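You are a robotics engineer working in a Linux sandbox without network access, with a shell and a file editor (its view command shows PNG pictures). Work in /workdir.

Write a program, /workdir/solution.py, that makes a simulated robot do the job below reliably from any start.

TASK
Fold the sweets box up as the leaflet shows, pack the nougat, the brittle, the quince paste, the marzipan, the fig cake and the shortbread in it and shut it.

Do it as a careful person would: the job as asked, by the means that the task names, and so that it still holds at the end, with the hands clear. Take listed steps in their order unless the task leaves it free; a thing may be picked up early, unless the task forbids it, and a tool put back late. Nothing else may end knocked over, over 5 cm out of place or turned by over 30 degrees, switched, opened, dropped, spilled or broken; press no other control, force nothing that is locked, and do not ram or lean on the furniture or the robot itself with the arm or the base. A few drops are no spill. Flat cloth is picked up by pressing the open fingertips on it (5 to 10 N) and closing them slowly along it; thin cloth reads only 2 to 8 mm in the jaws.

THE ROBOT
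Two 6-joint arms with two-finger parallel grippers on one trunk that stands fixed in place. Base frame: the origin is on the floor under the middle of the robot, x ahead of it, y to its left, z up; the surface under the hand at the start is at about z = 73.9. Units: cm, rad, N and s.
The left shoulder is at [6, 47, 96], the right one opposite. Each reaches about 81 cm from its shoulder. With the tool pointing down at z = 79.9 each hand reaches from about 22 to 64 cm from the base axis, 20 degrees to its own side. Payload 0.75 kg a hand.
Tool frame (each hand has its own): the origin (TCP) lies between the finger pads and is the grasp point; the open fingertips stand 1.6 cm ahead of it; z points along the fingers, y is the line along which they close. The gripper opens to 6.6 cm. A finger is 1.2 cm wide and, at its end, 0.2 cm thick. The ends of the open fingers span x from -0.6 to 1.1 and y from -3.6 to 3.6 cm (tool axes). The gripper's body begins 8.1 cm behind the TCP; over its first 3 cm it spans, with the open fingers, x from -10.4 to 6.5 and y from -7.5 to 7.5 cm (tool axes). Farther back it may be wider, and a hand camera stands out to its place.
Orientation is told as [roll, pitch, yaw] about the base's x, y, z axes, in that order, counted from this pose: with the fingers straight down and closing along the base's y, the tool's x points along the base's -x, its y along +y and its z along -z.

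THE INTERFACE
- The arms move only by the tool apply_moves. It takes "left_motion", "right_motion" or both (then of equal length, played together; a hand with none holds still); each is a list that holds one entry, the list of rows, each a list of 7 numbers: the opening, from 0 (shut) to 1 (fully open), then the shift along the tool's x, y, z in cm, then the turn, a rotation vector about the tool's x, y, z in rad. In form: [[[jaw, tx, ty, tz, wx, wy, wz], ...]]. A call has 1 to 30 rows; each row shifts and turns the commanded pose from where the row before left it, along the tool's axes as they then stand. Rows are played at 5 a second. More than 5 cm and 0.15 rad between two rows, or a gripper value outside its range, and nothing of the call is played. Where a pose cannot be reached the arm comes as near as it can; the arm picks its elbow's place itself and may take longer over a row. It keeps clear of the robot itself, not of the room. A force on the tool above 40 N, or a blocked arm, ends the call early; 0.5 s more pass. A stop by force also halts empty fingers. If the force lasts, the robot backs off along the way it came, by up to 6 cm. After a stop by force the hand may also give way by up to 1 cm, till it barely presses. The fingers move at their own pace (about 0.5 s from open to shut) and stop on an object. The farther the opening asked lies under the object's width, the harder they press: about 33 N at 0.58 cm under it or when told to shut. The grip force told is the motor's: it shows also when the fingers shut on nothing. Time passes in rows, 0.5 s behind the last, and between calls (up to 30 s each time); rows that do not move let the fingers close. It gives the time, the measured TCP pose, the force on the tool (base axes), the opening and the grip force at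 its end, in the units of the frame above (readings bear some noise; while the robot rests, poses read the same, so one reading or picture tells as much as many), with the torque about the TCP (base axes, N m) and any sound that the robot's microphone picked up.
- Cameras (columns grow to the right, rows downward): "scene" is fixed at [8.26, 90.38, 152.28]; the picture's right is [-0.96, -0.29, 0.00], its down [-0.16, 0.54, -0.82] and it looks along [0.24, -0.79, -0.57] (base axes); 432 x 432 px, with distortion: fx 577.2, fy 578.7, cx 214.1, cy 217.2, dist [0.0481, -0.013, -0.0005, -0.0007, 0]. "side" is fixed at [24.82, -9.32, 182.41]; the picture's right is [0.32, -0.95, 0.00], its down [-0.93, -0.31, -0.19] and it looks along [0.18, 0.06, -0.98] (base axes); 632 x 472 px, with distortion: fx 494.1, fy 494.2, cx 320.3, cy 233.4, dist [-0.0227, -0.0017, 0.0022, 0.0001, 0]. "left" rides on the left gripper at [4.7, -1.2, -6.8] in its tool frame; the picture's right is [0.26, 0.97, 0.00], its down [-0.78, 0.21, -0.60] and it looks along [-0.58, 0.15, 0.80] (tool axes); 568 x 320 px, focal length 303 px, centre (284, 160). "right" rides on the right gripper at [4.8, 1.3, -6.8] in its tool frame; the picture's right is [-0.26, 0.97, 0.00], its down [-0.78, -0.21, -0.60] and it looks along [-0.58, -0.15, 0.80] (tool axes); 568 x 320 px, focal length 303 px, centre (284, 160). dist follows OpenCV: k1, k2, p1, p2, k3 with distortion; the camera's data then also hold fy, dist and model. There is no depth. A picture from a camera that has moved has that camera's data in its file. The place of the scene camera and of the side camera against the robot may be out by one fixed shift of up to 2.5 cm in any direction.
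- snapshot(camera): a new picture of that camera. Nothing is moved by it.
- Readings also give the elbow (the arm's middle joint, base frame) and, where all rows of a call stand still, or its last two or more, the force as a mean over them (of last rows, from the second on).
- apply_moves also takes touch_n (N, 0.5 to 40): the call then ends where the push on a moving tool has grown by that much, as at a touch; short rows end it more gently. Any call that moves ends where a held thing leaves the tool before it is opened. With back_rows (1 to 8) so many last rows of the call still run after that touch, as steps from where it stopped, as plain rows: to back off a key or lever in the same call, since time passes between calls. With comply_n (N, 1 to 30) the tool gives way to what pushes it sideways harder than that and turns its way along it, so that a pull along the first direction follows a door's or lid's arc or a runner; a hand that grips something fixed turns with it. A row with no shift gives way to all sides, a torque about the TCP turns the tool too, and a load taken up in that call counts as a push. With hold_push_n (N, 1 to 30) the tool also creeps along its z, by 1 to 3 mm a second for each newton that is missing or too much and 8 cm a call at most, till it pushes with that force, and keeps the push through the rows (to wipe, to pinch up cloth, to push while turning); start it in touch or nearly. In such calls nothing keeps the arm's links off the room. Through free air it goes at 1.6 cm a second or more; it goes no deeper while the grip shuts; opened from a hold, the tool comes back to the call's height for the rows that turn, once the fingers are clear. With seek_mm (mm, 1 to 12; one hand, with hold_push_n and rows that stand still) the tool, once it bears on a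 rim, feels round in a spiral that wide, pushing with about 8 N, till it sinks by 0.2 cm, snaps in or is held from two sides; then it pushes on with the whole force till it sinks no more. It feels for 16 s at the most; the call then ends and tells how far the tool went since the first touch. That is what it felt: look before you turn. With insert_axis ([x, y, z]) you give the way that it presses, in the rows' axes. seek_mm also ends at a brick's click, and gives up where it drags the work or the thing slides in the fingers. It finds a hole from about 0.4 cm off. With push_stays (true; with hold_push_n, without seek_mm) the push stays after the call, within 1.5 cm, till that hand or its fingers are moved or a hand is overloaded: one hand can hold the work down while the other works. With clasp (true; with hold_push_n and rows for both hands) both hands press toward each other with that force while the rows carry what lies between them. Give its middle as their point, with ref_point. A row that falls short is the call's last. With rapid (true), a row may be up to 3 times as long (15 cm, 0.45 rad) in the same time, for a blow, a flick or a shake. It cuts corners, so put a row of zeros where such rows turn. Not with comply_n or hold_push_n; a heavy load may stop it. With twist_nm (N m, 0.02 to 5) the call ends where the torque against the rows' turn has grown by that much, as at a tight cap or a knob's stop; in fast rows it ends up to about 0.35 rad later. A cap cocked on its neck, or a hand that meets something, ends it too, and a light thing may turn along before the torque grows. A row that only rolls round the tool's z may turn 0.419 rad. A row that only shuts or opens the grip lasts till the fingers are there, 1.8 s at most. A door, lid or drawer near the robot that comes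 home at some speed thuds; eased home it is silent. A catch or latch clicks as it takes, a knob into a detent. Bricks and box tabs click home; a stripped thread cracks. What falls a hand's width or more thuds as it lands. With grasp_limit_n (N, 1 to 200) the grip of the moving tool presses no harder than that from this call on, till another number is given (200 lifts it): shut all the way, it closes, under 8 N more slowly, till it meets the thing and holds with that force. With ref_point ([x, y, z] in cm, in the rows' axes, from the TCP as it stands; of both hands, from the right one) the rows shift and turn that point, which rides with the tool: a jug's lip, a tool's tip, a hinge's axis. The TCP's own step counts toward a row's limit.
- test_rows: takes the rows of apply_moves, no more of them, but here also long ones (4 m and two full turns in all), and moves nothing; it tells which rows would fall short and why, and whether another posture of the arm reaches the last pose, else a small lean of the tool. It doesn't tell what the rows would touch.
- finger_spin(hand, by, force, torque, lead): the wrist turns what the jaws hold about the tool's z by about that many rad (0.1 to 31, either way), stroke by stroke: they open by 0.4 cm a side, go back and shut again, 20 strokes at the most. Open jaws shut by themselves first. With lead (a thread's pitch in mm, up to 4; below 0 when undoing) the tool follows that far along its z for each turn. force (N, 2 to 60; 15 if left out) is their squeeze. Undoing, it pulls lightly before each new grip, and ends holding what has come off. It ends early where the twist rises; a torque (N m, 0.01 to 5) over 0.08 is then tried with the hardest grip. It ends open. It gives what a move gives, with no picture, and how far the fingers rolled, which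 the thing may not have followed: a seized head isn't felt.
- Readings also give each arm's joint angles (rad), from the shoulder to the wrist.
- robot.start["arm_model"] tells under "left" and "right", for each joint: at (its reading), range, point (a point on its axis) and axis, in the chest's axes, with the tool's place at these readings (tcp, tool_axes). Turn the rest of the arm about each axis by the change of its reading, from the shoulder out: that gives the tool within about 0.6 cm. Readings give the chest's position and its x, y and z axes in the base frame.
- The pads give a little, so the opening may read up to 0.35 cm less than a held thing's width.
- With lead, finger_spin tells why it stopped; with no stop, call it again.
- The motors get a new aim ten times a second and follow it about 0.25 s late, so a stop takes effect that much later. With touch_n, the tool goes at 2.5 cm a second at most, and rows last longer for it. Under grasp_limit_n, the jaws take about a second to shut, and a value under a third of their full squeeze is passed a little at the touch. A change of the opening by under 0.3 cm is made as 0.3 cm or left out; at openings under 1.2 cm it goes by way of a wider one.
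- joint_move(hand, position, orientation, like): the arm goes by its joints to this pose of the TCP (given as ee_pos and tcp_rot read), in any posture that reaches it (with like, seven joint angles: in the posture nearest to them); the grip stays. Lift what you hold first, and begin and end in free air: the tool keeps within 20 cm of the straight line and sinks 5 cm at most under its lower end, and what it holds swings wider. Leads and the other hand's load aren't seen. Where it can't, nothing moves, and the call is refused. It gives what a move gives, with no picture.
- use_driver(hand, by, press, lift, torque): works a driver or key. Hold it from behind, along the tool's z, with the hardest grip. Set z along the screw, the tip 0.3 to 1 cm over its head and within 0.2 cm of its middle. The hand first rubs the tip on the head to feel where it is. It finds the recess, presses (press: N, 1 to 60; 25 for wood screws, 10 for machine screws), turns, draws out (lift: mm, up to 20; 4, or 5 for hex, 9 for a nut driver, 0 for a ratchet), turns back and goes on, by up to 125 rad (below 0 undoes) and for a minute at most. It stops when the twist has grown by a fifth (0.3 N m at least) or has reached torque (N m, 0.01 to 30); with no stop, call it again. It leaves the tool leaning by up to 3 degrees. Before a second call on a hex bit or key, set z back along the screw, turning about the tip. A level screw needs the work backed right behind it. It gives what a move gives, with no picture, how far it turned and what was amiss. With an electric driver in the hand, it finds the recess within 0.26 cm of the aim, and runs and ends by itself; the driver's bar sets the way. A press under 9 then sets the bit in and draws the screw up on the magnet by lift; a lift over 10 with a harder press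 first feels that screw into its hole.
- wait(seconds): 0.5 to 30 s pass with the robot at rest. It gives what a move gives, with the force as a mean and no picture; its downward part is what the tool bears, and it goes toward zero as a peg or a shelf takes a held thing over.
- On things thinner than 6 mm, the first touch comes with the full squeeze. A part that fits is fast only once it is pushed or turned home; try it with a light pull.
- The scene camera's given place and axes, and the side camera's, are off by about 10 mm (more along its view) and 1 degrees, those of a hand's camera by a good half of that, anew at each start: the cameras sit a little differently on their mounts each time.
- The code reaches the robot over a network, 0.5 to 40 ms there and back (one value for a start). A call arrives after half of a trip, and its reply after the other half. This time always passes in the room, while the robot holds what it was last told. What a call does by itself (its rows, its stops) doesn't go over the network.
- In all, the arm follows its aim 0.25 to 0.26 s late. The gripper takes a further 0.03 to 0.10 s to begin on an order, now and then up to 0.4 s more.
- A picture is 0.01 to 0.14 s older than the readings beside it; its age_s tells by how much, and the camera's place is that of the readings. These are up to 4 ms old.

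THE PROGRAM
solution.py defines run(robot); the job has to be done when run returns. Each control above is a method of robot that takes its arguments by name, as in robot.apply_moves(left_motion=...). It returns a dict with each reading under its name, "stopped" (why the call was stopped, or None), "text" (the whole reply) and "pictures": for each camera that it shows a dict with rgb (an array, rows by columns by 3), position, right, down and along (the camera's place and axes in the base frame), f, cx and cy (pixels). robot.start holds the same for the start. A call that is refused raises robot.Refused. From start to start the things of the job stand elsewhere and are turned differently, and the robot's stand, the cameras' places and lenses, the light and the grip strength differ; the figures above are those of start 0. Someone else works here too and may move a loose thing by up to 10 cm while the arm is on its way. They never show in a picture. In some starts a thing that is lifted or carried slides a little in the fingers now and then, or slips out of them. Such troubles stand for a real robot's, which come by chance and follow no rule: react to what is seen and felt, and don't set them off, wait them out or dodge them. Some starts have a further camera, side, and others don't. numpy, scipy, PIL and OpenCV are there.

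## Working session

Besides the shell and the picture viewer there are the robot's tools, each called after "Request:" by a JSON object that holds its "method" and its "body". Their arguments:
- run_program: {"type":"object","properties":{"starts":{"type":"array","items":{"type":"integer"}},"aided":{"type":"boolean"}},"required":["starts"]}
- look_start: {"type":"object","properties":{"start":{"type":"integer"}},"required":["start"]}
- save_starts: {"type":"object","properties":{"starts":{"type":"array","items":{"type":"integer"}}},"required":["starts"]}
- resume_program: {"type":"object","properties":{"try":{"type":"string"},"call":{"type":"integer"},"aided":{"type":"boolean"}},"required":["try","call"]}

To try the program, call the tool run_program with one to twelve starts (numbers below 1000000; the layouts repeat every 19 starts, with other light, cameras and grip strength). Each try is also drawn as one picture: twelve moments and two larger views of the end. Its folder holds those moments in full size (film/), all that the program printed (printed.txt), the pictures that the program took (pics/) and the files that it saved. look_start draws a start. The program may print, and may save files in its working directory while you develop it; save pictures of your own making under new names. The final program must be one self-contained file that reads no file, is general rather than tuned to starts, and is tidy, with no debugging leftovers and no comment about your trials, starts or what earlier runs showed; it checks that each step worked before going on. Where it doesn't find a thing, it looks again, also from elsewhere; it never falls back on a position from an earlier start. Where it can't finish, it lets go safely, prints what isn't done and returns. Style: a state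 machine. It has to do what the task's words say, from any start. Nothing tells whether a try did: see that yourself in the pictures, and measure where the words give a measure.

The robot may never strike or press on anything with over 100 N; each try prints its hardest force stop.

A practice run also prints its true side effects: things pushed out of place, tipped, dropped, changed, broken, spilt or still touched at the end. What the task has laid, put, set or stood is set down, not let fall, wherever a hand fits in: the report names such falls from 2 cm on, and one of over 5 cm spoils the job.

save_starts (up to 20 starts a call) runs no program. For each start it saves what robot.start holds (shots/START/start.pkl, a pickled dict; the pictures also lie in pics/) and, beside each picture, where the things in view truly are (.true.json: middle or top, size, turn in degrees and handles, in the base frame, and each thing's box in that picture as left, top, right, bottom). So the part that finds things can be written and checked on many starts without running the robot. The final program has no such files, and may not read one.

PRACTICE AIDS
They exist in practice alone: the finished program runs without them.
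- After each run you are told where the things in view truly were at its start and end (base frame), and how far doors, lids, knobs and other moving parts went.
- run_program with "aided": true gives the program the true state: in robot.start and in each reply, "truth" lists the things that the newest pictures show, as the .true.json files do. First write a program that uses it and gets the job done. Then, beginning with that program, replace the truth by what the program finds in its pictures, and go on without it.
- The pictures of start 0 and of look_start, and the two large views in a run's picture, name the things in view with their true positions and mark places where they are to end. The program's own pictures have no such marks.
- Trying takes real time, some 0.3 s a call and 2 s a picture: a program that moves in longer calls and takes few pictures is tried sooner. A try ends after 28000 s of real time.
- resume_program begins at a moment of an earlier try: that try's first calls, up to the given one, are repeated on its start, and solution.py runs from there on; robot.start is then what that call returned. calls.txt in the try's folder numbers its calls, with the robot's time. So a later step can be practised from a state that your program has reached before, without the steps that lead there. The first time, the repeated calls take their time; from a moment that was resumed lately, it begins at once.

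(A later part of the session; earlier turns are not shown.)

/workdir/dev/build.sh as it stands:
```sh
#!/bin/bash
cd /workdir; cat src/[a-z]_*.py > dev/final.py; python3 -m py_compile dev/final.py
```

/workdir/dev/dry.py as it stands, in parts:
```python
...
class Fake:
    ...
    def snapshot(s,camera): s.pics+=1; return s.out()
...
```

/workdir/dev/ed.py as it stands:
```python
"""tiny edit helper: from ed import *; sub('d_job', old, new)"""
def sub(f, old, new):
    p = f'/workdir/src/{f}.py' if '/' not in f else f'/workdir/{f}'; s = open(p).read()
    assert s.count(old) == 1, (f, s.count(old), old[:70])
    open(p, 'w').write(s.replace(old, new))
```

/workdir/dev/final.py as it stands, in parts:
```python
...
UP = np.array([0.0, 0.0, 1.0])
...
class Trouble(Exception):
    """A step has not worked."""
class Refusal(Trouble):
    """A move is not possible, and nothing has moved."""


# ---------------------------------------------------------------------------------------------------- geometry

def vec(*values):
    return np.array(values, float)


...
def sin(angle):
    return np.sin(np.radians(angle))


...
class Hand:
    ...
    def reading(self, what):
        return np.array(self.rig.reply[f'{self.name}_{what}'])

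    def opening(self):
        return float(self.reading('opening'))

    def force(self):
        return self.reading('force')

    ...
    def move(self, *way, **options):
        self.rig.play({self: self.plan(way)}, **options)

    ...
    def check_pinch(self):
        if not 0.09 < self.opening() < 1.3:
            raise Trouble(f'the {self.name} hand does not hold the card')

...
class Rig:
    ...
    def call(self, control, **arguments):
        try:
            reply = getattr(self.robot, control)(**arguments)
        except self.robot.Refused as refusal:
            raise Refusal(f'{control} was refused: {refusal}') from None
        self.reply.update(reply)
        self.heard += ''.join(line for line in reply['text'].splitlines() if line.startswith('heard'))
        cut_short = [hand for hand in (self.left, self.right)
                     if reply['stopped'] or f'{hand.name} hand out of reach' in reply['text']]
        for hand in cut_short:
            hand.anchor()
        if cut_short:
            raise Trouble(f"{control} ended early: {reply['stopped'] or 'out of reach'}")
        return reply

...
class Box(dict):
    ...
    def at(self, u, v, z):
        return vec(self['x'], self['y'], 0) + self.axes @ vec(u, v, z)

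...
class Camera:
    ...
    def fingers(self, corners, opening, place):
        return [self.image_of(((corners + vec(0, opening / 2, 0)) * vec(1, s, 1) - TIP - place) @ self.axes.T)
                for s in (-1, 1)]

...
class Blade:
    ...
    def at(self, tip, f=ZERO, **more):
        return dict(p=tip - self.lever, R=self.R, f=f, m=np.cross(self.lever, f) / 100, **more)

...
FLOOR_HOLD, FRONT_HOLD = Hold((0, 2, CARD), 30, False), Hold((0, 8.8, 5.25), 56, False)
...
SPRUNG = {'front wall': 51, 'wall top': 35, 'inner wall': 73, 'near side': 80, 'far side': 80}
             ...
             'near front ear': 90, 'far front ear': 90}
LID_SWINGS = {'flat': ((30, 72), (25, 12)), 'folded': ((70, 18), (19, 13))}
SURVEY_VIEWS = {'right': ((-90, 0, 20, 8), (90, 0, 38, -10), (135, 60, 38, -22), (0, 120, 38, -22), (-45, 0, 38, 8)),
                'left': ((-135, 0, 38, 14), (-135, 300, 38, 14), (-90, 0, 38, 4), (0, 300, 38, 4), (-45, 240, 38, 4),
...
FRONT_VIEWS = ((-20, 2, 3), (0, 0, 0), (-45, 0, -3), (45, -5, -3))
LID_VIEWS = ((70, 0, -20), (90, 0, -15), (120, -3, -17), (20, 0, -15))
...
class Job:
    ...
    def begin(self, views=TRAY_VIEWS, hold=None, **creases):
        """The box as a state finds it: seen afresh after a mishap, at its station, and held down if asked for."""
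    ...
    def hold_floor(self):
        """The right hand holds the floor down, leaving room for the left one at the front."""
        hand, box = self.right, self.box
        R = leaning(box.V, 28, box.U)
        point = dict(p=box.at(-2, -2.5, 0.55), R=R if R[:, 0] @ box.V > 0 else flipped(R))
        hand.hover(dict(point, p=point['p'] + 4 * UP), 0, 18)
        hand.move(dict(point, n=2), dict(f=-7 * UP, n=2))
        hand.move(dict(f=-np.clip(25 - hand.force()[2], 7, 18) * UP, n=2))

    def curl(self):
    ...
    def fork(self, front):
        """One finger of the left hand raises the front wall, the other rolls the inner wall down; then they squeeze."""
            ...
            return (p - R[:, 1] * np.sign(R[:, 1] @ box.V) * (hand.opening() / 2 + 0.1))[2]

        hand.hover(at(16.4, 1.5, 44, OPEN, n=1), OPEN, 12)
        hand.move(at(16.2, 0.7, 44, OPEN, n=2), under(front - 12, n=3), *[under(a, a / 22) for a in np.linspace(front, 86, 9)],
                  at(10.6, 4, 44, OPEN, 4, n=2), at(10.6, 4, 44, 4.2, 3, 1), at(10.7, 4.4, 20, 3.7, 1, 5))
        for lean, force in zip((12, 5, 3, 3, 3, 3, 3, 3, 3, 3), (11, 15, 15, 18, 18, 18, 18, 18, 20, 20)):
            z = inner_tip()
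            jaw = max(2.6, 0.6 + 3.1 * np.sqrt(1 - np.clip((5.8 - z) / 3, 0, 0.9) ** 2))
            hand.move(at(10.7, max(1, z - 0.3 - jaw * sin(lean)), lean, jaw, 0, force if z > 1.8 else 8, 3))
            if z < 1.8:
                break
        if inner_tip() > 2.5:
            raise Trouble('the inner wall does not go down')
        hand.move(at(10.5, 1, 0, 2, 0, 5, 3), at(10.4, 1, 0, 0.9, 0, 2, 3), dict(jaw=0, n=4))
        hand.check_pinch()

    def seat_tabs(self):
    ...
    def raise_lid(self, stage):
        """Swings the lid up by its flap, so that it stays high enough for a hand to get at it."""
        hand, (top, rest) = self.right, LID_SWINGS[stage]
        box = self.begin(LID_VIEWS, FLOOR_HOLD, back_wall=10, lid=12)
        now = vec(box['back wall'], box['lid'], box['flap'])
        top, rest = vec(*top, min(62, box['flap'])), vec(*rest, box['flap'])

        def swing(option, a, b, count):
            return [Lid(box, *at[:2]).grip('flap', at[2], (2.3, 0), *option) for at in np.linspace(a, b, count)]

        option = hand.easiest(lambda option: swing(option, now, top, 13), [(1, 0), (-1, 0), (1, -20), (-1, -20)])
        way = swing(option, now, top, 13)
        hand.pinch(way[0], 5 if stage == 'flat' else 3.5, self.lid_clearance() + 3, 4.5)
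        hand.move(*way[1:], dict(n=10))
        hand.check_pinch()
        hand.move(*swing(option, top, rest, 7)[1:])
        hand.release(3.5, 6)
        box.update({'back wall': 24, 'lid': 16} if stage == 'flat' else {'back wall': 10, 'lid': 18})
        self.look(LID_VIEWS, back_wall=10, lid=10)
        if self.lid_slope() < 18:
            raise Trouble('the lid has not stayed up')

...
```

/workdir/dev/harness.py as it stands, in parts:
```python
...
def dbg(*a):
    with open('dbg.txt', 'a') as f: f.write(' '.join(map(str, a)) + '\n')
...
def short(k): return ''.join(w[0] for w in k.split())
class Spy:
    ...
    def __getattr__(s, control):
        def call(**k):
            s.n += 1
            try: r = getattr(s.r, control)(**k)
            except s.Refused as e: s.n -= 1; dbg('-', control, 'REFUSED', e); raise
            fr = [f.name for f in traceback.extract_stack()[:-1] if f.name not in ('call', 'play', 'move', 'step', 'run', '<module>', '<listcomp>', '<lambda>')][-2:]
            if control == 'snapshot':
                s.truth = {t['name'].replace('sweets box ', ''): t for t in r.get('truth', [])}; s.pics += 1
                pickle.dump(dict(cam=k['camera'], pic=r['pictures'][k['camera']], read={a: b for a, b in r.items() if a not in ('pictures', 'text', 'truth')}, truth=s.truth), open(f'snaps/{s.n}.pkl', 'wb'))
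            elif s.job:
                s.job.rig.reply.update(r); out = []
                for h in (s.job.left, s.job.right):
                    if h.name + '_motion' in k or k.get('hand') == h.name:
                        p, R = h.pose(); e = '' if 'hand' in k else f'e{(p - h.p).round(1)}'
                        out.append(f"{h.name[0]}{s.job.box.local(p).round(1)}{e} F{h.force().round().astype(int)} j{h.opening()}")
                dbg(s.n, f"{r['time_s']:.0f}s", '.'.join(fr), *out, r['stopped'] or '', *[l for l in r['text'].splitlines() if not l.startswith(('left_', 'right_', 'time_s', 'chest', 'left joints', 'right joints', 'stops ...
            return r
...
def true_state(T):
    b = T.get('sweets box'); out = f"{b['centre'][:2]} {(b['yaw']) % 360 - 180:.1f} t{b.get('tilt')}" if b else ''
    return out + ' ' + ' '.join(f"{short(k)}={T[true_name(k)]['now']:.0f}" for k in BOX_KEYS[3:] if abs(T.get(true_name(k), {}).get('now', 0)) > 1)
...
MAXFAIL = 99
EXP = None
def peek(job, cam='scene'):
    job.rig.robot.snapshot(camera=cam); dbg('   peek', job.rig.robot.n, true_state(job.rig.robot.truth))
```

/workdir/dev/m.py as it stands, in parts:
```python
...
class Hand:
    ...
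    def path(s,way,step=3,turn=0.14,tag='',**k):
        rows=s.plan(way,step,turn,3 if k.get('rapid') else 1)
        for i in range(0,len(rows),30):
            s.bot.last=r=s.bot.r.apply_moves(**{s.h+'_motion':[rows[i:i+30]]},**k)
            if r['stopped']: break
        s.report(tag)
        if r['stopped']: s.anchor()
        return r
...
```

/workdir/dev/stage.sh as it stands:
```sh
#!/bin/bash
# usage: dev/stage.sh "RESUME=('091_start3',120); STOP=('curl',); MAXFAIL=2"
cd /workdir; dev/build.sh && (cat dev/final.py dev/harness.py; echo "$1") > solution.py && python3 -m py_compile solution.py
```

View /workdir/view/a.png

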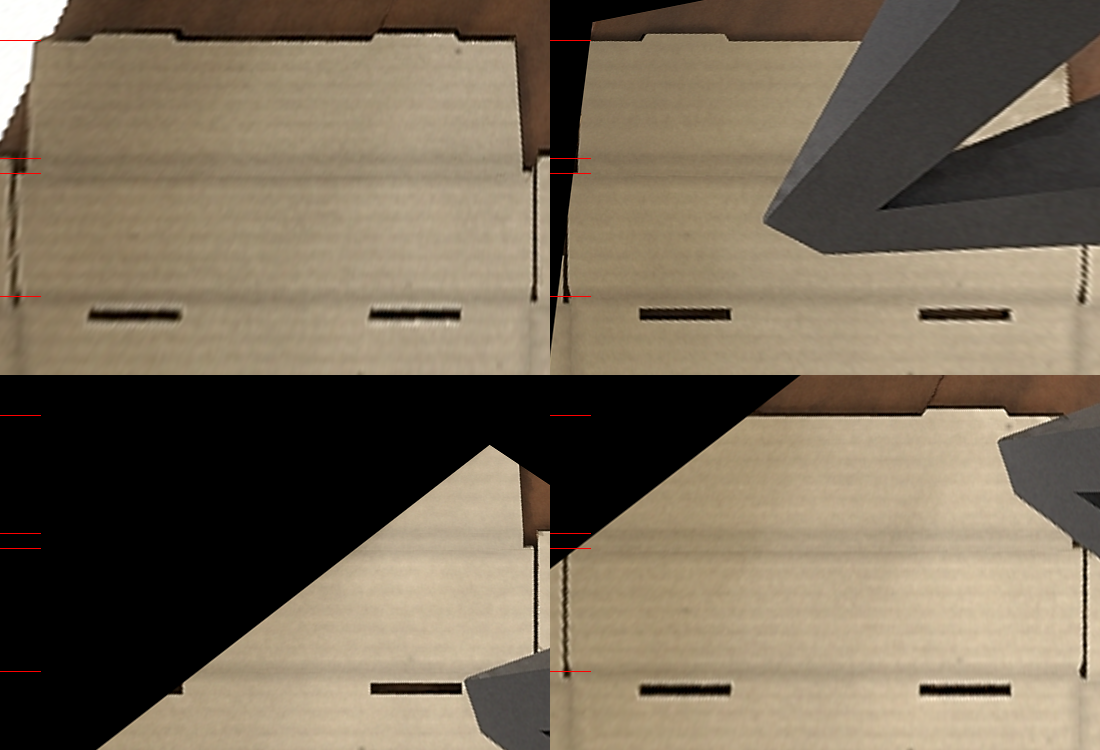

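View /workdir/runs/100_start16/film/10_763s.png

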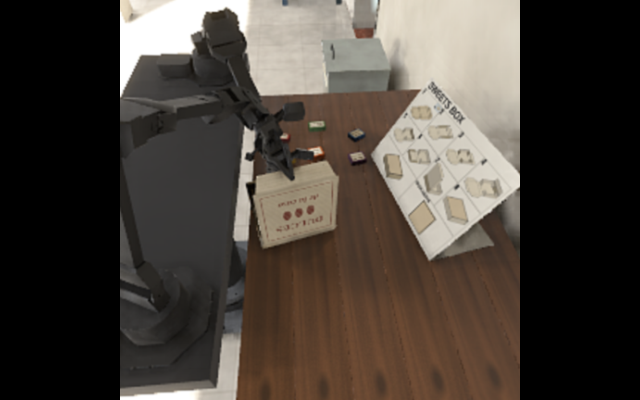

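```bash
cd /workdir; grep -n "^def " dev/lid.py; grep -n "def lid_up" -A32 dev/lid.py | tail -40; grep -E "fit|===" runs/100_start16/dbg.txt | sed -n '/tip/,$p' | cut -c1-200 | head -50
```

```text
2:def front(b,h,u=0,z=2.2,sg=None):
11:def grab(b,h,at):
13:def slide(b,h,at,goal,yaw,up=.2):
18:def tip(b,goal,yaw,top=88,hold=3):
32:def lidnow(b): return b.truth.get('back wall',{}).get('now',0),b.truth.get('lid',{}).get('now',0)
33:def best(h,way):
35:def reach(h,w,jaw,d=7):
38:def leave(h,jaw=3,d=6):
41:def lift_part(b,sd,tau,top,t,r=1.2,be=None):
46:def press_part(b,sd,a0,t,top=138,hold=6,r=3.0,be=None,end=25):
54:def centre(G,yaw,u=0): return A(G)-(Rz(rad(yaw))@[u,9.85,0])[:2]
55:def sweep_at(b,psi,be=None,s=15,la0=10,**k):
58:def lstate(b,r=None):
61:def raise_lid(b,top=110):
65:def press_part(b,sd,a0,t,top=140,hold=6,r=2.6,end=0):
77:def lid_up(b,a0,top=88):
81:def click(b,u=-1):
88:def shut(b):
94:def lidnow(b):
96:def lstate(b,r=None,cams=('scene','side')):
100:def vblock(b,u=0):
106:def lidnow(b):
110:def lstate(b,r=None,cams=('scene','side')):
114:def azim(h,p): return unit((A(p)-h.arm.pt[1])*[1,1,0])
115:def click(b,u=-1):
122:def tip(b,goal,yaw,top=80,hold=3):
131:def shut(b):
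146:def press_part(b,sd,a0,t,top=139,hold=6,r=2.8,be=None):
159:def lid_up(b,a0,top=88):
163:def tip(b,goal,yaw,top=84,hold=3):
170:def lidnow(b): return _lidnow(b) if 'lid' in b.truth or 'lid flap' in b.truth else (21,9)
171:def shut(b):
188:def shut(b):
207:def shut(b):
226:def turn_ear(b,sd,fb,a0,e0=0,r=3.6,d=4.4,top=166,hold=4):
233:def pack(b,n):
251:def rake(b):
256:def shut(b):
104-        return dict(K.at(c+B@[u,v,z],f*V),R=R,jaw=o,ramp=1,**k)
105-    K=Blade(b.R,V,66,0); sg=np.sign(K.R[:,1]@K.n); return at
106-def lidnow(b):
107-    n=max((n for n in ('lid','lid flap') if n in b.truth),key=lambda n:b.when[n]); t=b.truth[n]; p=b.B.T@(A(t['pivot'])-b.c); v,z=-10.15-p[1],p[2]-.15
108-    if n=='lid': return deg(np.arctan2(z,v)),t['now']
109-    la=np.arccos(np.clip((v*v+z*z-4.9**2-19.3**2)/(2*4.9*19.3),-1,1)); return deg(np.arctan2(z,v)-np.arctan2(19.3*np.sin(la),4.9+19.3*np.cos(la))),deg(la)
--
159:def lid_up(b,a0,top=88):
160-    h=b.R; way=lambda sg:[Lid(b,x*.8,x*.2).at(0,a0-(a0-62)*x/top,2.4,0,0,sg) for x in np.linspace(0,top,13)]
161-    sg=best(h,way); h.rise(11); reach(h,way(sg)[0],3.5,5); o=h.opening(); h.path(way(sg)+[dict(n=10)]); lstate(b)
162-    h.path([Lid(b,x*.6,x*.4).at(0,a0,2.4,0,0,sg) for x in (60,45,32)]); leave(h,3,5); h.rise(26); lstate(b)
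163-def tip(b,goal,yaw,top=84,hold=3):
164-    h=b.R; at=front(b,h,z=1.4); grab(b,h,at); c,B=b.c.copy(),b.B.copy(); U=B[:,0]
165-    def w(a):
166-        x=at(c,B,a*.9,m=U*.17*min(1,a/20),f=O); return dict(x,p=x['p']+.6*UP,R=at(c,B,a)['R'])
167-    h.path([w(a) for a in np.linspace(5,top,13)]+[dict(n=5*hold)]); b.snap('scene'); print('tipped',h.opening(),h.force().round(),b.state())
168-    h.path([dict(w(a),m=O) for a in np.linspace(top-7,0,12)]); b.c,b.B=c,B; slide(b,h,at,goal,yaw); release(b,h,4,12); b.snap('right'); b.snap('scene'); print('tip',b.state())
169-_lidnow=lidnow
170-def lidnow(b): return _lidnow(b) if 'lid' in b.truth or 'lid flap' in b.truth else (21,9)
171-def shut(b):
172-    L,R=b.L,b.R; c0=b.c.copy(); V=b.B[:,1]
173-    t=b.W(0,10.5,3.6); K=Blade(L,azim(L,t),38,0); L.path([dict(f=O),K.at(t+4*UP+2*V,jaw=0),K.at(t+1.5*V)]); L.trim(); L.path([K.at(t,n=3)]); lstate(b)
174-    at=vblock(b); be,la=lidnow(b); e=Lid(b,be,la); t=loc(b,e.H+16.5*e.e-1.5*e.n); R.rise(22,jaw=0)
175-    R.jump(**at(t[1]-10,t[2]+9,66)); R.path([at(t[1]-10,t[2],66),at(t[1],t[2],66)]); R.trim()
176-    def step(way):
177-        lstate(b,R.path(way))
178-        if norm(b.c-c0)>3: raise Unreach('box moved')
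179-        if R.force()[2]>18: raise Unreach('jam')
180-    step([at(-24,13,66),at(-18,13,66),at(-15.5,9,66,n=3),at(-14.5,4.3,66,n=4),at(-10.4,4.2,66,f=2,n=6)]); step([at(-10.4,4.2,66,6.6,f=2,n=5),at(-10.4,4.2,26,6.6,f=2,n=8)])
181-    step([at(-10.7,4.2,24,6.6,f=0,n=3)])
182-    t=b.W(0,9.0,5.1); L.path([K.at(t+3*V-UP),K.at(t+2*V+1.5*UP),K.at(t+1.5*UP),K.at(t,n=3),K.at(t,-4*UP,n=2)]); lstate(b)
183-    for lam in (19,15): step([at(-10.6,4.2,lam,6.6,f=0,n=4)])
184-    L.path([dict(f=O,n=2),dict(p=L.p+2*UP+2*V,n=2)]); lstate(b); step([at(-10.4,4.2,8,6.6,f=0,n=4)])
185-    t=b.W(0,7.5,5.3); K=Blade(L,azim(L,t),38,0); L.path([K.at(t+3*UP)]); L.trim(); lstate(b,L.path([K.at(t,n=3),K.at(t,-4*UP,n=2)]))
186-    for P in (10,18): lstate(b,L.path([K.at(t,-P*UP,n=3)]))
187-    R.path([dict(p=R.p-2*V+3*UP,f=O,n=3),dict(p=R.p-2*V+12*UP)]); lstate(b); L.path([K.at(t,n=2),K.at(t+2*UP,n=4),K.at(t+8*UP+6*V)]); b.last=b.r.wait(seconds=5); lstate(b,b.last)
188-def shut(b):
189-    L,R=b.L,b.R; c0=b.c.copy(); V=b.B[:,1]
190-    t=b.W(0,10.5,1.0); K=Blade(L,azim(L,t),50,0); L.path([dict(f=O),K.at(t+6*UP+3*V,jaw=0),K.at(t+1.5*V+UP)]); L.trim(); L.path([K.at(t,n=3)]); lstate(b)
191-    at=vblock(b); be,la=lidnow(b); e=Lid(b,be,la); t=loc(b,e.H+16.5*e.e-1.5*e.n); R.rise(22,jaw=0)
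=== ('tip',) call 233 sim 366 real 968 at 18:31:07 pics 38
   fit 245 q0.92 n211 d1.0 x=37.9 y=-24.7 y=-0.6 bw=27.3 l=-2.0 | TRUE [37.7, -25.0] 0.0 t0 l=-1 nfe=82 ffe=82
=== ('curl',) call 245 sim 390 real 1020 at 18:31:58 pics 39
   fit 272 q0.87 n151 d3.7 x=38.6 y=-25.6 y=-0.8 fw=29.1 iw=-0.7 | TRUE [38.3, -25.6] 0.0 t0 fw=32 wt=1 iw=1 ns=79 nfe=83 nbe=92 fs=78 ffe=81
=== ('crease',) call 272 sim 428 real 1107 at 18:33:26 pics 40
   fit 286 q0.80 n197 d1.6 x=34.1 y=-13.8 y=-0.7 fw=22.7 iw=75.2 | TRUE [33.7, -13.7] 0.0 t0 fw=26 wt=1 iw=70 ns=79 nfe=82 nbe=92 fs=78 ffe=81
=== ('bring', 'front') call 286 sim 455 real 1170 at 18:34:28 pics 41
=== ('roll_in',) call 286 sim 455 real 1170 at 18:34:28 pics 41
   fit 332 q0.84 n256 d0.3 x=34.1 y=-13.4 y=-2.7 fw=83.8 | TRUE [33.8, -13.5] -2.0 t0 fw=90 wt=73 iw=106 ns=88 nfe=90 nbe=92 fs=88 ffe=90
=== ('click',) call 332 sim 520 real 1360 at 18:37:38 pics 42
=== ('bring', 'lid') call 342 sim 533 real 1390 at 18:38:08 pics 42
   fit 344 q0.91 n215 d0.2 x=34.0 y=-13.4 y=-3.7 | TRUE [33.8, -13.6] -2.0 t0 fw=90 wt=81 iw=98 l=-2 nfe=90 ffe=90
   fit 356 q0.83 n202 d0.2 x=32.8 y=-14.4 y=13.6 | TRUE [32.7, -14.4] 14.0 t0 fw=90 wt=81 iw=98 l=-2 nfe=90 ffe=90
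=== ('raise_lid', 'flat') call 356 sim 554 real 1439 at 18:38:57 pics 44
   fit 363 q0.80 n205 d1.0 x=32.8 y=-14.1 y=14.0 bw=24.3 l=-2.2 | TRUE [32.7, -14.4] 14.0 t0 fw=90 wt=81 iw=98 ns=89 nfe=90 fs=89 ffe=90 fbe=91
   fit 374 q0.86 n215 d0.9 x=32.7 y=-14.3 y=14.1 bw=19.8 l=20.3 | TRUE [32.7, -14.4] 14.0 t0 fw=90 wt=81 iw=98 ns=89 nfe=90 fs=89 ffe=90 fbe=91
=== ('lift_wing', 'far wing') call 374 sim 583 real 1501 at 18:39:59 pics 46
   fit 384 q0.90 n238 d4.5 x=32.5 y=-14.2 y=14.1 bw=25.2 l=-7.7 fw=57.3 | TRUE [32.4, -14.4] 14.0 t0 fw=90 wt=81 iw=98 ns=89 nfe=90 fs=89 ffe=90 fbe=91
=== ('lift_wing', 'near wing') call 384 sim 607 real 1555 at 18:40:53 pics 47
   fit 396 q0.83 n202 d1.2 x=32.7 y=-14.2 y=14.0 bw=26.1 l=-16.3 nw=61.9 | TRUE [32.5, -14.5] 14.0 t0 fw=90 wt=81 iw=98 ns=89 nfe=90 fs=89 ffe=90 fbe=91
=== ('press', 'flap') call 396 sim 629 real 1613 at 18:41:51 pics 48
   fit 409 q0.91 n242 d4.3 x=32.4 y=-14.3 y=13.4 bw=7.7 l=-7.9 f=88.8 | TRUE [32.4, -14.4] 14.0 t0 fw=90 wt=81 iw=98 ns=89 nfe=90 fs=89 ffe=90 fbe=91
=== ('press', 'far wing') call 409 sim 656 real 1710 at 18:43:28 pics 49
   fit 423 q0.85 n244 d1.3 x=32.7 y=-14.2 y=13.4 bw=5.4 l=-6.0 fw=92.7 | TRUE [32.6, -14.4] 14.0 t0 fw=90 wt=81 iw=98 ns=89 nfe=90 fs=89 ffe=90 fbe=91
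=== ('press', 'near wing') call 423 sim 684 real 1768 at 18:44:26 pics 50
   fit 436 q0.84 n256 d1.7 x=32.5 y=-14.5 y=13.3 bw=4.5 l=-6.3 nw=87.6 | TRUE [32.4, -14.5] 13.0 t0 fw=90 wt=81 iw=98 ns=89 nfe=90 fs=89 ffe=90 fbe=91
=== ('raise_lid', 'folded') call 436 sim 708 real 1828 at 18:45:27 pics 51
   fit 449 q0.88 n297 d2.1 x=32.6 y=-14.4 y=13.8 bw=8.3 l=-11.1 | TRUE [32.5, -14.5] 14.0 t0 fw=90 wt=81 iw=98 ns=89 nfe=90 fs=89 ffe=90 fbe=91
=== ('raise_lid', 'folded') call 453 sim 738 real 1890 at 18:46:28 pics 52
   fit 455 q0.92 n309 d2.1 x=32.6 y=-14.5 y=13.5 bw=9.0 l=-10.7 | TRUE [32.5, -14.6] 14.0 t0 bw=7 l=-7 f=91 ns=89 nbe=92 nw=93 fbe=91 fw=93
   fit 462 q0.90 n275 d1.7 x=32.6 y=-14.5 y=13.5 bw=9.4 l=-11.5 | TRUE [32.5, -14.5] 14.0 t0 fw=90 wt=81 iw=98 ns=89 nfe=90 fs=89 ffe=90 fbe=91
   fit 474 q0.90 n299 d2.2 x=32.6 y=-14.2 y=14.1 bw=8.4 l=-7.0 | TRUE [32.5, -14.5] 14.0 t0 fw=90 wt=81 iw=98 ns=89 nfe=90 fs=89 ffe=90 fbe=91
=== ('raise_lid', 'folded') call 478 sim 778 real 1984 at 18:48:02 pics 55
   fit 480 q0.91 n318 d1.1 x=32.6 y=-14.4 y=13.9 bw=13.4 l=-14.3 | TRUE [32.6, -14.5] 14.0 t0 bw=9 l=-7 f=90 ns=89 nbe=92 nw=93 fbe=91 fw=93
   fit 487 q0.86 n276 d1.1 x=32.6 y=-14.3 y=14.1 bw=13.1 l=-13.8 | TRUE [32.6, -14.5] 14.0 t0 fw=90 wt=81 iw=98 ns=89 nfe=90 fs=89 ffe=90 fbe=91
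   fit 499 q0.89 n302 d2.0 x=32.7 y=-14.2 y=14.1 bw=12.1 l=-7.0 | TRUE [32.6, -14.4] 14.0 t0 fw=90 wt=81 iw=98 ns=89 nfe=90 fs=89 ffe=90 fbe=91
=== ('raise_lid', 'folded') call 503 sim 815 real 2077 at 18:49:35 pics 58
   fit 505 q0.94 n319 d2.0 x=32.7 y=-14.3 y=13.9 bw=13.9 l=-9.3 | TRUE [32.6, -14.5] 14.0 t0 bw=12 l=-6 f=90 ns=89 nbe=92 nw=93 fbe=91 fw=93
   fit 511 q0.86 n277 d1.7 x=32.7 y=-14.4 y=14.1 bw=14.5 l=-10.4 | TRUE [32.6, -14.5] 14.0 t0 fw=90 wt=81 iw=98 ns=89 nfe=90 fs=89 ffe=90 fbe=91
   fit 522 q0.89 n297 d2.2 x=32.8 y=-14.3 y=14.5 bw=11.7 l=-6.1 | TRUE [32.7, -14.5] 15.0 t0 fw=90 wt=81 iw=98 ns=89 nfe=90 fs=89 ffe=90 fbe=91
=== end call 529 sim 854 real 2167 at 18:51:05
```

```bash
cd /workdir; ls runs | grep -E "^0(88|89|90)"; for r in 089 090; do echo "## $r"; cut -c1-210 runs/${r}_*/dbg.txt | tail -42; done; sed -n 256,280p dev/lid.py
```

```text
088_start17
089_start17
090_start17
## 089
844.5 r  [ 41.7 -22.6  89.8] e [-0.2  0.  -0.1] [-0.1 -0.2 -0.3] F [ 0.  1. -3.] -2 j 3.49 0.1
846.1 r jump [ 30.6 -16.6  86.3] e [0.  0.  0.2] [ 0.2 -0.1  0.1] F [ 4.  5. -1.] -2 j 3.49 0.0
847.0 r  [ 30.6 -16.7  81.4] e [-0.1  0.   0.2] [ 0.4 -0.4 -0.4] F [1. 0. 2.] -3 j 3.49 0.1
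847.8 r trim [ 30.6 -16.6  81. ] e [-0.1  0.  -0.1] [-0.1  0.3  0.2] F [-1. -3.  1.] -2 j 3.49 0.2
848.5 r trim [ 30.6 -16.6  81.1] e [-0.1  0.1 -0.1] [-0.   0.3  0.1] F [ 2.  2. -3.] -2 j 3.49 0.1
850.9 r  [ 31.  -16.6  77.8] e [0.2 0.  0.1] [ 0.3 -0.4  0.2] F [1. 2. 8.] -1 j 0.19 25.5
     snap 6 right right back ear [39.7, -8.7, 74.0] 161.0 0 wt=89 fw=89? iw=90 rs=90 ls=89? rbe=83 lbe=61 bw=5 llw=93? l=21 rlw=93
859.4 r  [ 29.4 -11.   77.7] e [ 0.2 -0.1  0.1] [-0.1 -0.1 -0.2] F [ 0. -1.  6.] -1 j 0.19 24.7
     snap 7 right right back ear [38.9, -7.4, 74.0] 168.0 0 wt=89 fw=89 iw=90 rs=90 ls=89? rbe=159 lbe=61 bw=5 llw=93? l=21? rlw=93
     snap 8 right right side [38.9, -7.4, 74.0] 168.0 0 wt=89 fw=89 iw=90 rs=90 ls=89? rbe=159 lbe=61 bw=5 llw=93? l=21? rlw=93
862.2 r  [ 31.  -15.7  77.7] e [0.  0.3 0. ] [ 0.  -0.1  0.6] F [ 2.  3. -3.] -2 j 0.19 24.9
864.4 r  [ 30.9 -16.   82.8] e [-0.1 -0.1 -0.1] [0.  0.2 0.1] F [ 0.  0. -4.] 0 j 2.5 0.1
     snap 9 right  [37.1, -4.9, 74.0] 178.0 0 wt=89 fw=89 iw=90 rs=90 ls=89? rbe=76 lbe=61? bw=5 llw=93? l=21 rlw=93
866.0 r  [ 30.7 -16.2  97.9] e [-0.3 -0.2  0. ] [0.1 0.1 0.4] F [ 1.  1. -3.] -1 j 2.5 0.0
867.3 r  [ 36.3 -24.8  98.1] e [-0.1  0.1  0.2] [ 0.4 -0.1  0.3] F [5. 4. 1.] 0 j 2.5 0.1
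     snap 10 side  [37.1, -4.9, 74.0] 178.0 0 wt=89 fw=89 iw=90 rs=90 ls=89 rbe=76 lbe=61? bw=5 llw=93? l=21? rlw=93? lf=81
     snap 11 scene  [37.1, -4.9, 74.0] 178.0 0 wt=89 fw=89 iw=90 rs=90 ls=89 rbe=76 lbe=61? bw=5 llw=93? l=21? rlw=93? lf=81
868.7 l  [29.2 -4.4 83.9] e [0.1 0.5 0.9] [-0.   0.   0.4] F [-1. -1. -1.] 1 j 6.05 0.2
870.8 l jump [28.2 11.3 81.6] e [-0.2  0.5 -0.9] [ 1.4  0.1 -0.3] F [ 0. -0. -4.] 0 j 6.05 0.1
871.7 l  [28.2 11.2 77. ] e [-0.2  0.4 -0.7] [1.1 0.6 0.4] F [ 0. -0.  2.] 0 j 6.05 0.1
872.5 l trim [28.3 11.  77.3] e [-0.1  0.2 -0.4] [ 0.3  0.1 -0.4] F [ 1. -5. -2.] 0 j 6.05 0.0
873.3 l trim [28.3 10.9 77.7] e [-0.1  0.1 -0.1] [0.1 0.1 0.5] F [ 0. -0. -5.] -1 j 6.05 0.0
874.4 l  [28.4 10.9 74.7] e [-0.   0.1  0.2] [-0.2 -0.2  0.1] F [-0.  0.  2.] -1 j 6.05 0.0
881.0 l  [28.3 11.  74.5] e [-0.1  0.2 -0. ] [ 0.1 -0.3 -0.2] F [-0.  1.  5.] 0 j 4.78 5.6
882.7 l  [28.1 11.  77.8] e [-0.3  0.2 -0.2] [ 0.5  0.5 -0.3] F [-1.  0. -6.] 0 j 4.77 4.5
     snap 12 left  [37.1, 0.8, 76.0] -175.0 8 wt=89 fw=90 iw=92 rs=89 ls=89 rbe=76? lbe=61? bw=5? llw=93? l=21? rlw=93 lf=81 rfe=90
885.8 l  [31.4 14.8 81.7] e [-0.6 23.3  4.1] [-1.1  3.1 34.4] F [ 0. -1.  1.] 2 j 6.1 0.1 stopped in row 13 (left hand): the arm was blocked (hand on something outside); the commanded pose is now the measured o
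     snap 13 left  [33.9, 5.7, 75.9] 177.0 7 wt=86 fw=89 iw=93 rs=89 ls=89 rbe=76 lbe=62 bw=-2 llw=93? l=21? rlw=93? lf=81? rfe=90?
888.4 l  [33.6 -8.3 75.8] e [1.5 0.2 1.2] [-0.7 -0.7  2.5] F [-2.  8.  8.] -1 j 3.3 4.1
890.1 l  [32.  -8.4 82.3] e [-0.1  0.2 -0.3] [ 0.4 -0.2 -0. ] F [ 1. -1. -2.] -1 j 4.08 0.1
     snap 14 left  [33.3, -18.3, 74.2] 169.0 1 wt=85 fw=89 iw=94 rs=89 ls=89 rbe=76 lbe=62 bw=-4 llw=93? l=21? rlw=93? lf=81? rfe=90?
891.1 l  [32.  -8.4 82.4] e [-0.1  0.2 -0.5] [ 0.5 -0.1 -0. ] F [ 1. -1. -4.] -1 j 5.18 0.0
893.5 l jump [29.3 21.2 82.8] e [-0.  -0.1  0.2] [-0.  -0.3 -0.1] F [ 3. -3. -2.] 0 j 5.18 0.0
894.5 l  [29.3 21.3 78. ] e [0.  0.  0.2] [-0.2 -0.1  0.6] F [ 0. -1.  2.] -1 j 5.18 0.1
895.3 l trim [29.1 21.3 77.7] e [-0.2 -0.  -0. ] [ 0.1  0.4 -0.8] F [-2.  1.  3.] 0 j 5.18 0.1
896.1 l trim [29.4 21.3 77.8] e [0.1 0.  0. ] [-0.1 -0.2  0.5] F [-1.  1.  1.] -1 j 5.18 0.0
897.4 l  [29.4 21.3 74.7] e [ 0.1 -0.   0.1] [0.2 0.4 0.2] F [-1.  2.  2.] 0 j 5.18 0.1
899.2 l  [29.5 21.3 74.6] e [ 0.2 -0.   0. ] [-0.  -0.3  0.2] F [0. 0. 1.] 0 j 2.96 3.8
901.5 l  [29.4 21.3 78.1] e [0.1 0.  0. ] [ 0.1 -0.3  0.1] F [ 1. -0. -3.] 0 j 2.9 3.8
     snap 15 left  [33.3, -18.3, 74.2] 169.0 1 wt=85 fw=89? iw=94 rs=89 ls=89 rbe=76 lbe=62 bw=-4 llw=93 l=21? rlw=93? lf=81? rfe=90?
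     snap 16 scene  [33.3, -18.3, 74.2] 169.0 1 wt=85 fw=89? iw=94 rs=89 ls=89 rbe=76 lbe=62 bw=-4 llw=93 l=21? rlw=93? lf=81? rfe=90?
     snap 17 right  [33.3, -18.3, 74.2] 169.0 1 wt=85 fw=89 iw=94 rs=89 ls=89 rbe=76 lbe=62 bw=-4 llw=93 l=21? rlw=93? lf=81? rfe=90?
## 090
     snap 36 scene  [33.1, -14.7, 74.0] -162.0 0 wt=89 fw=89 iw=90 rs=90? ls=89? rbe=93 lbe=92 bw=91 llw=93? rlw=93? lf=81 l=69
     snap 37 side  [33.1, -14.7, 74.0] -162.0 0 wt=89 fw=89 iw=90 rs=90? ls=89? rbe=93 lbe=92 bw=91 llw=93? rlw=93? lf=81 l=69
1021.6 l  [29.6 -4.1 83.8] e [-0.  -0.1 -0.2] [0.  0.3 0.2] F [-1.  0. -4.] 0 j 0.0 18.7
1022.4 l trim [29.6 -4.1 83.9] e [-0.  -0.1 -0.1] [ 0.2  0.1 -0.1] F [ 2. -5. -3.] -1 j 0.0 19.4
1023.1 l trim [29.5 -4.  84. ] e [-0.1 -0.   0. ] [ 0.2 -0.2 -0.4] F [ 3. -4. -3.] 0 j 0.0 18.8
1024.7 l  [30.6 -7.1 84.2] e [-0.1  0.2  0.2] [ 0.1 -0.3 -0.1] F [-3.  6.  2.] 1 j 0.0 18.6
     snap 38 scene  [33.1, -14.7, 74.0] -162.0 0 wt=89 fw=89 iw=90 rs=90? ls=89? rbe=93 lbe=92 bw=90 llw=93? rlw=93? lf=99 l=69
     snap 39 side  [33.1, -14.7, 74.0] -162.0 0 wt=89 fw=89 iw=90 rs=90? ls=89? rbe=93 lbe=92 bw=90 llw=93? rlw=93? lf=99 l=69
1026.2 l  [30.4 -6.8 82.2] e [-0.2  0.   0.3] [-0.2 -0.2 -0.1] F [ 0. -0.  2.] 2 j 0.0 19.0
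1026.2 r  [ 35.8 -22.1  79.6] e [0.2 0.  0.6] [ 0.8 -0.6 -0.6] F [-3. -3.  2.] 2 j 6.58 0.4
     snap 40 scene  [33.1, -14.7, 74.0] -162.0 0 wt=89 fw=89 iw=90 rs=90? ls=89? rbe=93 lbe=92 bw=90 llw=93? rlw=93? lf=99 l=77
     snap 41 side  [33.1, -14.7, 74.0] -162.0 0 wt=89 fw=89 iw=90 rs=90? ls=89? rbe=93 lbe=92 bw=90 llw=93? rlw=93? lf=99 l=77
1027.7 l  [30.2 -6.5 80. ] e [-0.2 -0.1  0.2] [-0.2 -0.1 -0.1] F [0. 0. 2.] 3 j 0.0 18.8
1027.7 r  [ 35.7 -22.   79. ] e [ 0.2 -0.   0.4] [ 0.5 -0.2 -0.8] F [-3. -1.  3.] 2 j 6.58 0.6
     snap 42 scene  [33.1, -14.7, 74.0] -162.0 0 wt=89 fw=89 iw=90 rs=90? ls=89? rbe=93 lbe=92 bw=90 llw=93? rlw=93? lf=92 l=87
     snap 43 side  [33.1, -14.7, 74.0] -162.0 0 wt=89 fw=89 iw=90 rs=90? ls=89? rbe=93 lbe=92 bw=90 llw=93? rlw=93? lf=92 l=87
1028.9 l  [29.1 -3.4 81.9] e [-0.3 -0.  -0.1] [ 0.  -0.3 -0.3] F [ 1. -5. -3.] 3 j 0.0 18.8
     snap 44 scene  [33.1, -14.7, 74.0] -162.0 0 wt=89 fw=89 iw=90 rs=90? ls=89? rbe=93 lbe=92 bw=90 llw=93? rlw=93? lf=92 l=87
     snap 45 side  [33.1, -14.7, 74.0] -162.0 0 wt=89 fw=89 iw=90 rs=90? ls=89? rbe=93 lbe=92 bw=90 llw=93? rlw=93? lf=92 l=87
1030.3 r  [ 35.7 -22.   79. ] e [ 0.2 -0.2  0.4] [ 0.3 -0.4 -0.5] F [-3. -3.  3.] -4 j 6.54 0.1
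     snap 46 scene  [33.1, -14.7, 74.0] -162.0 0 wt=89 fw=89 iw=90 rs=90? ls=89? rbe=93 lbe=92 bw=90 llw=93? rlw=93? lf=92 l=87
     snap 47 side  [33.1, -14.7, 74.0] -162.0 0 wt=89 fw=89 iw=90 rs=90? ls=89? rbe=93 lbe=92 bw=90 llw=93? rlw=93? lf=92 l=87
1031.6 l  [30.8 -7.6 82.4] e [-0.   0.1  0.1] [-0.3 -0.3 -0.1] F [-2.  5.  2.] 2 j 0.0 18.8
1032.3 l trim [30.9 -7.7 82.3] e [ 0.  0. -0.] [0.4 0.2 0.2] F [-2.  6.  2.] 3 j 0.0 19.0
1033.1 l trim [30.8 -7.8 82.3] e [-0.1 -0.1  0. ] [-0.2 -0.1 -0.4] F [ 2. -4. -0.] 2 j 0.0 18.5
1034.6 l  [30.5 -7.5 78.6] e [-0.3  0.2 -0.7] [ 0.5  0.5 -0.3] F [ 1. -1.  3.] 0 j 0.0 19.1
     snap 48 scene  [33.1, -14.7, 74.0] -162.0 0 wt=89 fw=89 iw=90 rs=90? ls=89? rbe=93 lbe=93 bw=91 llw=93? rlw=93? lf=90 l=91
     snap 49 side  [33.1, -14.7, 74.0] -162.0 0 wt=89 fw=89 iw=90 rs=90? ls=89? rbe=93 lbe=93 bw=91 llw=93 rlw=93? lf=90 l=91
1035.8 l  [30.5 -7.4 78.5] e [-0.4  0.3 -0.8] [ 0.9  0.5 -0.4] F [ 3. -5.  9.] 1 j 0.0 18.9
     snap 50 scene  [33.1, -14.7, 74.0] -162.0 0 wt=89 fw=89 iw=90 rs=90? ls=89? rbe=93 lbe=93 bw=91 llw=93 rlw=93? lf=90? l=91
     snap 51 side  [33.1, -14.7, 74.0] -162.0 0 wt=89 fw=89 iw=90 rs=90? ls=89? rbe=93 lbe=93 bw=91 llw=93 rlw=93? lf=90? l=91
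1037.1 l  [30.3 -7.2 78.5] e [-0.6  0.5 -0.8] [ 1.9  0.6 -0.8] F [ 3. -8. 16.] 1 j 0.0 18.6
     snap 52 scene  [33.0, -14.5, 74.0] -162.0 0 wt=89 fw=89 iw=90 rs=90? ls=89? rbe=95 lbe=93 bw=91 llw=93 rlw=93? lf=90? l=91
     snap 53 side  [33.0, -14.5, 74.0] -162.0 0 wt=89 fw=89 iw=90 rs=90? ls=89? rbe=95 lbe=93 bw=91 llw=93 rlw=93? lf=90? l=91
1038.9 r  [ 36.  -23.8  90.8] e [-0.1 -0.   0.2] [ 0.3  0.  -0.2] F [ 1.  0. -4.] 17 j 6.58 0.0
     snap 54 scene  [33.0, -14.5, 74.0] -162.0 0 wt=89 fw=89 iw=90 rs=90 ls=90 rbe=95? lbe=93? bw=91? llw=93 rlw=93 lf=90? l=91
     snap 55 side  [33.0, -14.5, 74.0] -162.0 0 wt=89 fw=89 iw=90 rs=90 ls=90 rbe=95? lbe=93? bw=91? llw=93 rlw=93 lf=90? l=91
1041.3 l  [28.7 -2.3 87.3] e [-0.3 -0.3 -0. ] [-0.2  0.2 -0.6] F [ 2. -6. -2.] -2 j 0.0 19.1
     snap 56 scene  [33.0, -14.5, 74.0] -162.0 0 wt=89 fw=89 iw=90 rs=90? ls=90? rbe=91 lbe=91 bw=87 llw=93 rlw=93? lf=90? l=90
     snap 57 side  [33.0, -14.5, 74.0] -162.0 0 wt=89 fw=89 iw=90 rs=90? ls=90? rbe=91 lbe=91 bw=87 llw=93 rlw=93? lf=89 l=90
     snap 58 scene  [33.0, -14.5, 74.0] -162.0 0 wt=89 fw=89 iw=90 rs=90? ls=90? rbe=91 lbe=91 bw=87 llw=93 rlw=93? lf=89 l=90
     snap 59 right  [33.0, -14.5, 74.0] -162.0 0 wt=89 fw=89 iw=90 rs=90? ls=90? rbe=91 lbe=91 bw=87 llw=93 rlw=93 lf=89 l=90
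def shut(b):
    L,R=b.L,b.R; c0=b.c.copy(); V=b.B[:,1]
    t=b.W(0,8.8,5.25); K=Blade(L,azim(L,t),56,0); L.path([dict(f=O,jaw=0)]); L.jump(**K.at(t+5*UP+2*V)); L.path([K.at(t+2*UP)]); L.trim(); L.path([K.at(t,n=3),K.at(t,-4*UP,n=2),K.at(t,-13*UP,n=2)]); lstate(b)
    at=vblock(b); be,la=lidnow(b); e=Lid(b,be,la); t=loc(b,e.H+16.5*e.e-1.5*e.n); R.rise(22,jaw=0)
    R.jump(**at(t[1]-10,t[2]+9,66)); R.path([at(t[1]-10,t[2],66),at(t[1],t[2],66)]); R.trim()
    def step(r):
        lstate(b,r)
        if norm(b.c-c0)>3: raise Unreach('box moved')
        if R.force()[2]>18 or R.force()@V<-15: raise Unreach('jam')
    step(R.path([at(-24,13,66),at(-18,13,66),at(-15.5,9,66,n=3),at(-14.5,4.3,66,n=4),at(-10.4,4.2,66,f=2,n=6)]))
    step(R.path([at(-10.4,4.2,66,6.6,f=2,n=5),at(-10.6,4.2,25,6.6,f=0,n=8)])); L.path([dict(f=O,n=2),K.at(b.W(0,10.5,5.8)),K.at(b.W(0,14,7))])
    step(R.path([at(-10.6,4.2,21,6.6,f=0,n=3)])); la=lidnow(b)[1]
    def tuck(la,d=0,r=2.0): return K.at(b.W(0,-10.15+19.3*cs(la)[1]+d,max(5.7,5.05+19.3*cs(la)[0]-r)))
    L.path([tuck(la,3.5)]); L.trim(); step(L.path([dict(tuck(la,0),n=5)]))
    for l,lam in ((la+(82-la)/2,21-(82-la)/2),(82,21-(82-la))): step(b.both([dict(tuck(l,-.1),n=4)],[at(-10.6,4.2,lam,6.6,n=4)]))
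    step(L.path([K.at(b.W(0,12,8),n=3)])); step(R.path([at(-10.4,4.2,8,6.6,f=0,n=4)]))
    t=b.W(0,7.5,5.3); K=Blade(L,azim(L,t),38,0); L.path([K.at(t+3*UP)]); L.trim(); lstate(b,L.path([K.at(t,n=3),K.at(t,-4*UP,n=2)]))
    for P in (10,18): lstate(b,L.path([K.at(t,-P*UP,n=3)]))
    R.path([dict(p=R.p-2*V+3*UP,f=O,n=3),dict(p=R.p-2*V+12*UP)]); lstate(b); L.path([K.at(t,n=2),K.at(t+2*UP,n=4),K.at(t+8*UP+6*V)]); b.last=b.r.wait(seconds=5); lstate(b,b.last)
SW={'nougat':(9,3.8,-4.9,-3.8),'brittle':(8.5,3,-.15,-3.8),'quince paste':(6,4.2,4.8,-2.9),'marzipan':(6.2,3.6,0,4.4),'fig cake':(5.2,4.4,5.2,4.2),'shortbread':(5,4,-5.2,4.4)}
```

```bash
cd /workdir; python3 - <<'E'
import sys; sys.path.insert(0,'dev')
from ed import sub
sub('a_motion','''    """A move is not possible, and nothing has moved."""
''','''    """A move is not possible, and nothing has moved."""


class Slip(Trouble):
    """A move has ended because something left the fingers."""
''')
sub('a_motion','''        if cut_short:
            raise Trouble(f"{control} ended early: {reply['stopped'] or 'out of reach'}")''','''        if cut_short:
            reason = reply['stopped'] or 'out of reach'
            raise (Slip if 'left the tool' in reason else Trouble)(f'{control} ended early: {reason}')''')
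sub('d_job',"""LID_SWINGS = {'flat': ((30, 72), (25, 12)), 'folded': ((70, 18), (19, 13))}
""","")
sub('d_job',"""        hand, (top, rest) = self.right, LID_SWINGS[stage]
        box = self.begin(LID_VIEWS, FLOOR_HOLD, back_wall=10, lid=12)
        now = vec(box['back wall'], box['lid'], box['flap'])
        top, rest = vec(*top, min(62, box['flap'])), vec(*rest, box['flap'])
""","""        hand, box = self.right, self.begin(LID_VIEWS, FLOOR_HOLD, back_wall=10, lid=12)
        now = vec(box['back wall'], box['lid'], box['flap'])
        top, rest = vec(30, 72, min(62, box['flap'])), vec(max(10, box['back wall']), 16, box['flap'])
""")
sub('d_job',"""        box.update({'back wall': 24, 'lid': 16} if stage == 'flat' else {'back wall': 10, 'lid': 18})
""","""        box['lid'] = 19
""")
sub('d_job',"""        hand.move(dict(point, n=2), dict(f=-7 * UP, n=2))
        hand.move(dict(f=-np.clip(25 - hand.force()[2], 7, 18) * UP, n=2))
""","""        hand.move(dict(point, n=2), dict(f=-7 * UP, n=2))
        hand.move(dict(f=-np.clip(25 - hand.force()[2], 7, 18) * UP, n=2))
""")
sub('d_job',"""            hand.move(at(10.7, max(1, z - 0.3 - jaw * sin(lean)), lean, jaw, 0, force if z > 1.8 else 8, 3))
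""","""            try:
                hand.move(at(10.7, max(1, z - 0.3 - jaw * sin(lean)), lean, jaw, 0, force if z > 1.8 else 8, 3))
            except Slip:
                self.right.move(dict(f=-10 * UP, n=2))
""")
sub('d_job',"""        hand.move(at(10.5, 1, 0, 2, 0, 5, 3), at(10.4, 1, 0, 0.9, 0, 2, 3), dict(jaw=0, n=4))
        hand.check_pinch()
""","""        hand.move(at(10.75, 1, 0, 1.6, 0, 0, 3))
""")
sub('dev/harness.py',"j{h.opening()}\")","j{h.opening()} g{h.reading('finger_force')}\")")
sub('dev/harness.py',"""def peek(job, cam='scene'):
    job.rig.robot.snapshot(camera=cam); dbg('   peek', job.rig.robot.n, true_state(job.rig.robot.truth))""","""def peek(job, *cams, need='wall top'):
    for cam in cams or ('scene', 'left', 'right'):
        job.rig.robot.snapshot(camera=cam)
        if need in job.rig.robot.truth: break
    T = job.rig.robot.truth; dbg('   peek', job.rig.robot.n, cam, true_state(T), *[f"{short(k)}:{T[k]['now']}" for k in ('front wall', 'wall top', 'inner wall') if k in T])""")
E
cat > dev/exp.py <<'E'
RESUME=[('100_start5',315),('100_start16',436)]; MAXFAIL=3
def EXP(job,spy):
    if job.states[job.index][0]!='roll_in': return True
    L=job.left; box=job.begin(FRONT_VIEWS); job.hold_floor(); front=box['front wall']; box.update(SPRUNG); job.fork(front); peek(job)
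    for lim in (8,14,200,8,14,200,8,14):
        L.move(dict(jaw=0,n=7),grasp_limit_n=lim); dbg('lim',lim); peek(job)
        L.move(dict(jaw=1.9,n=5),grasp_limit_n=200); peek(job)
    return False
E
dev/stage.sh "$(cat dev/exp.py)"
```

```text
(no output)
```

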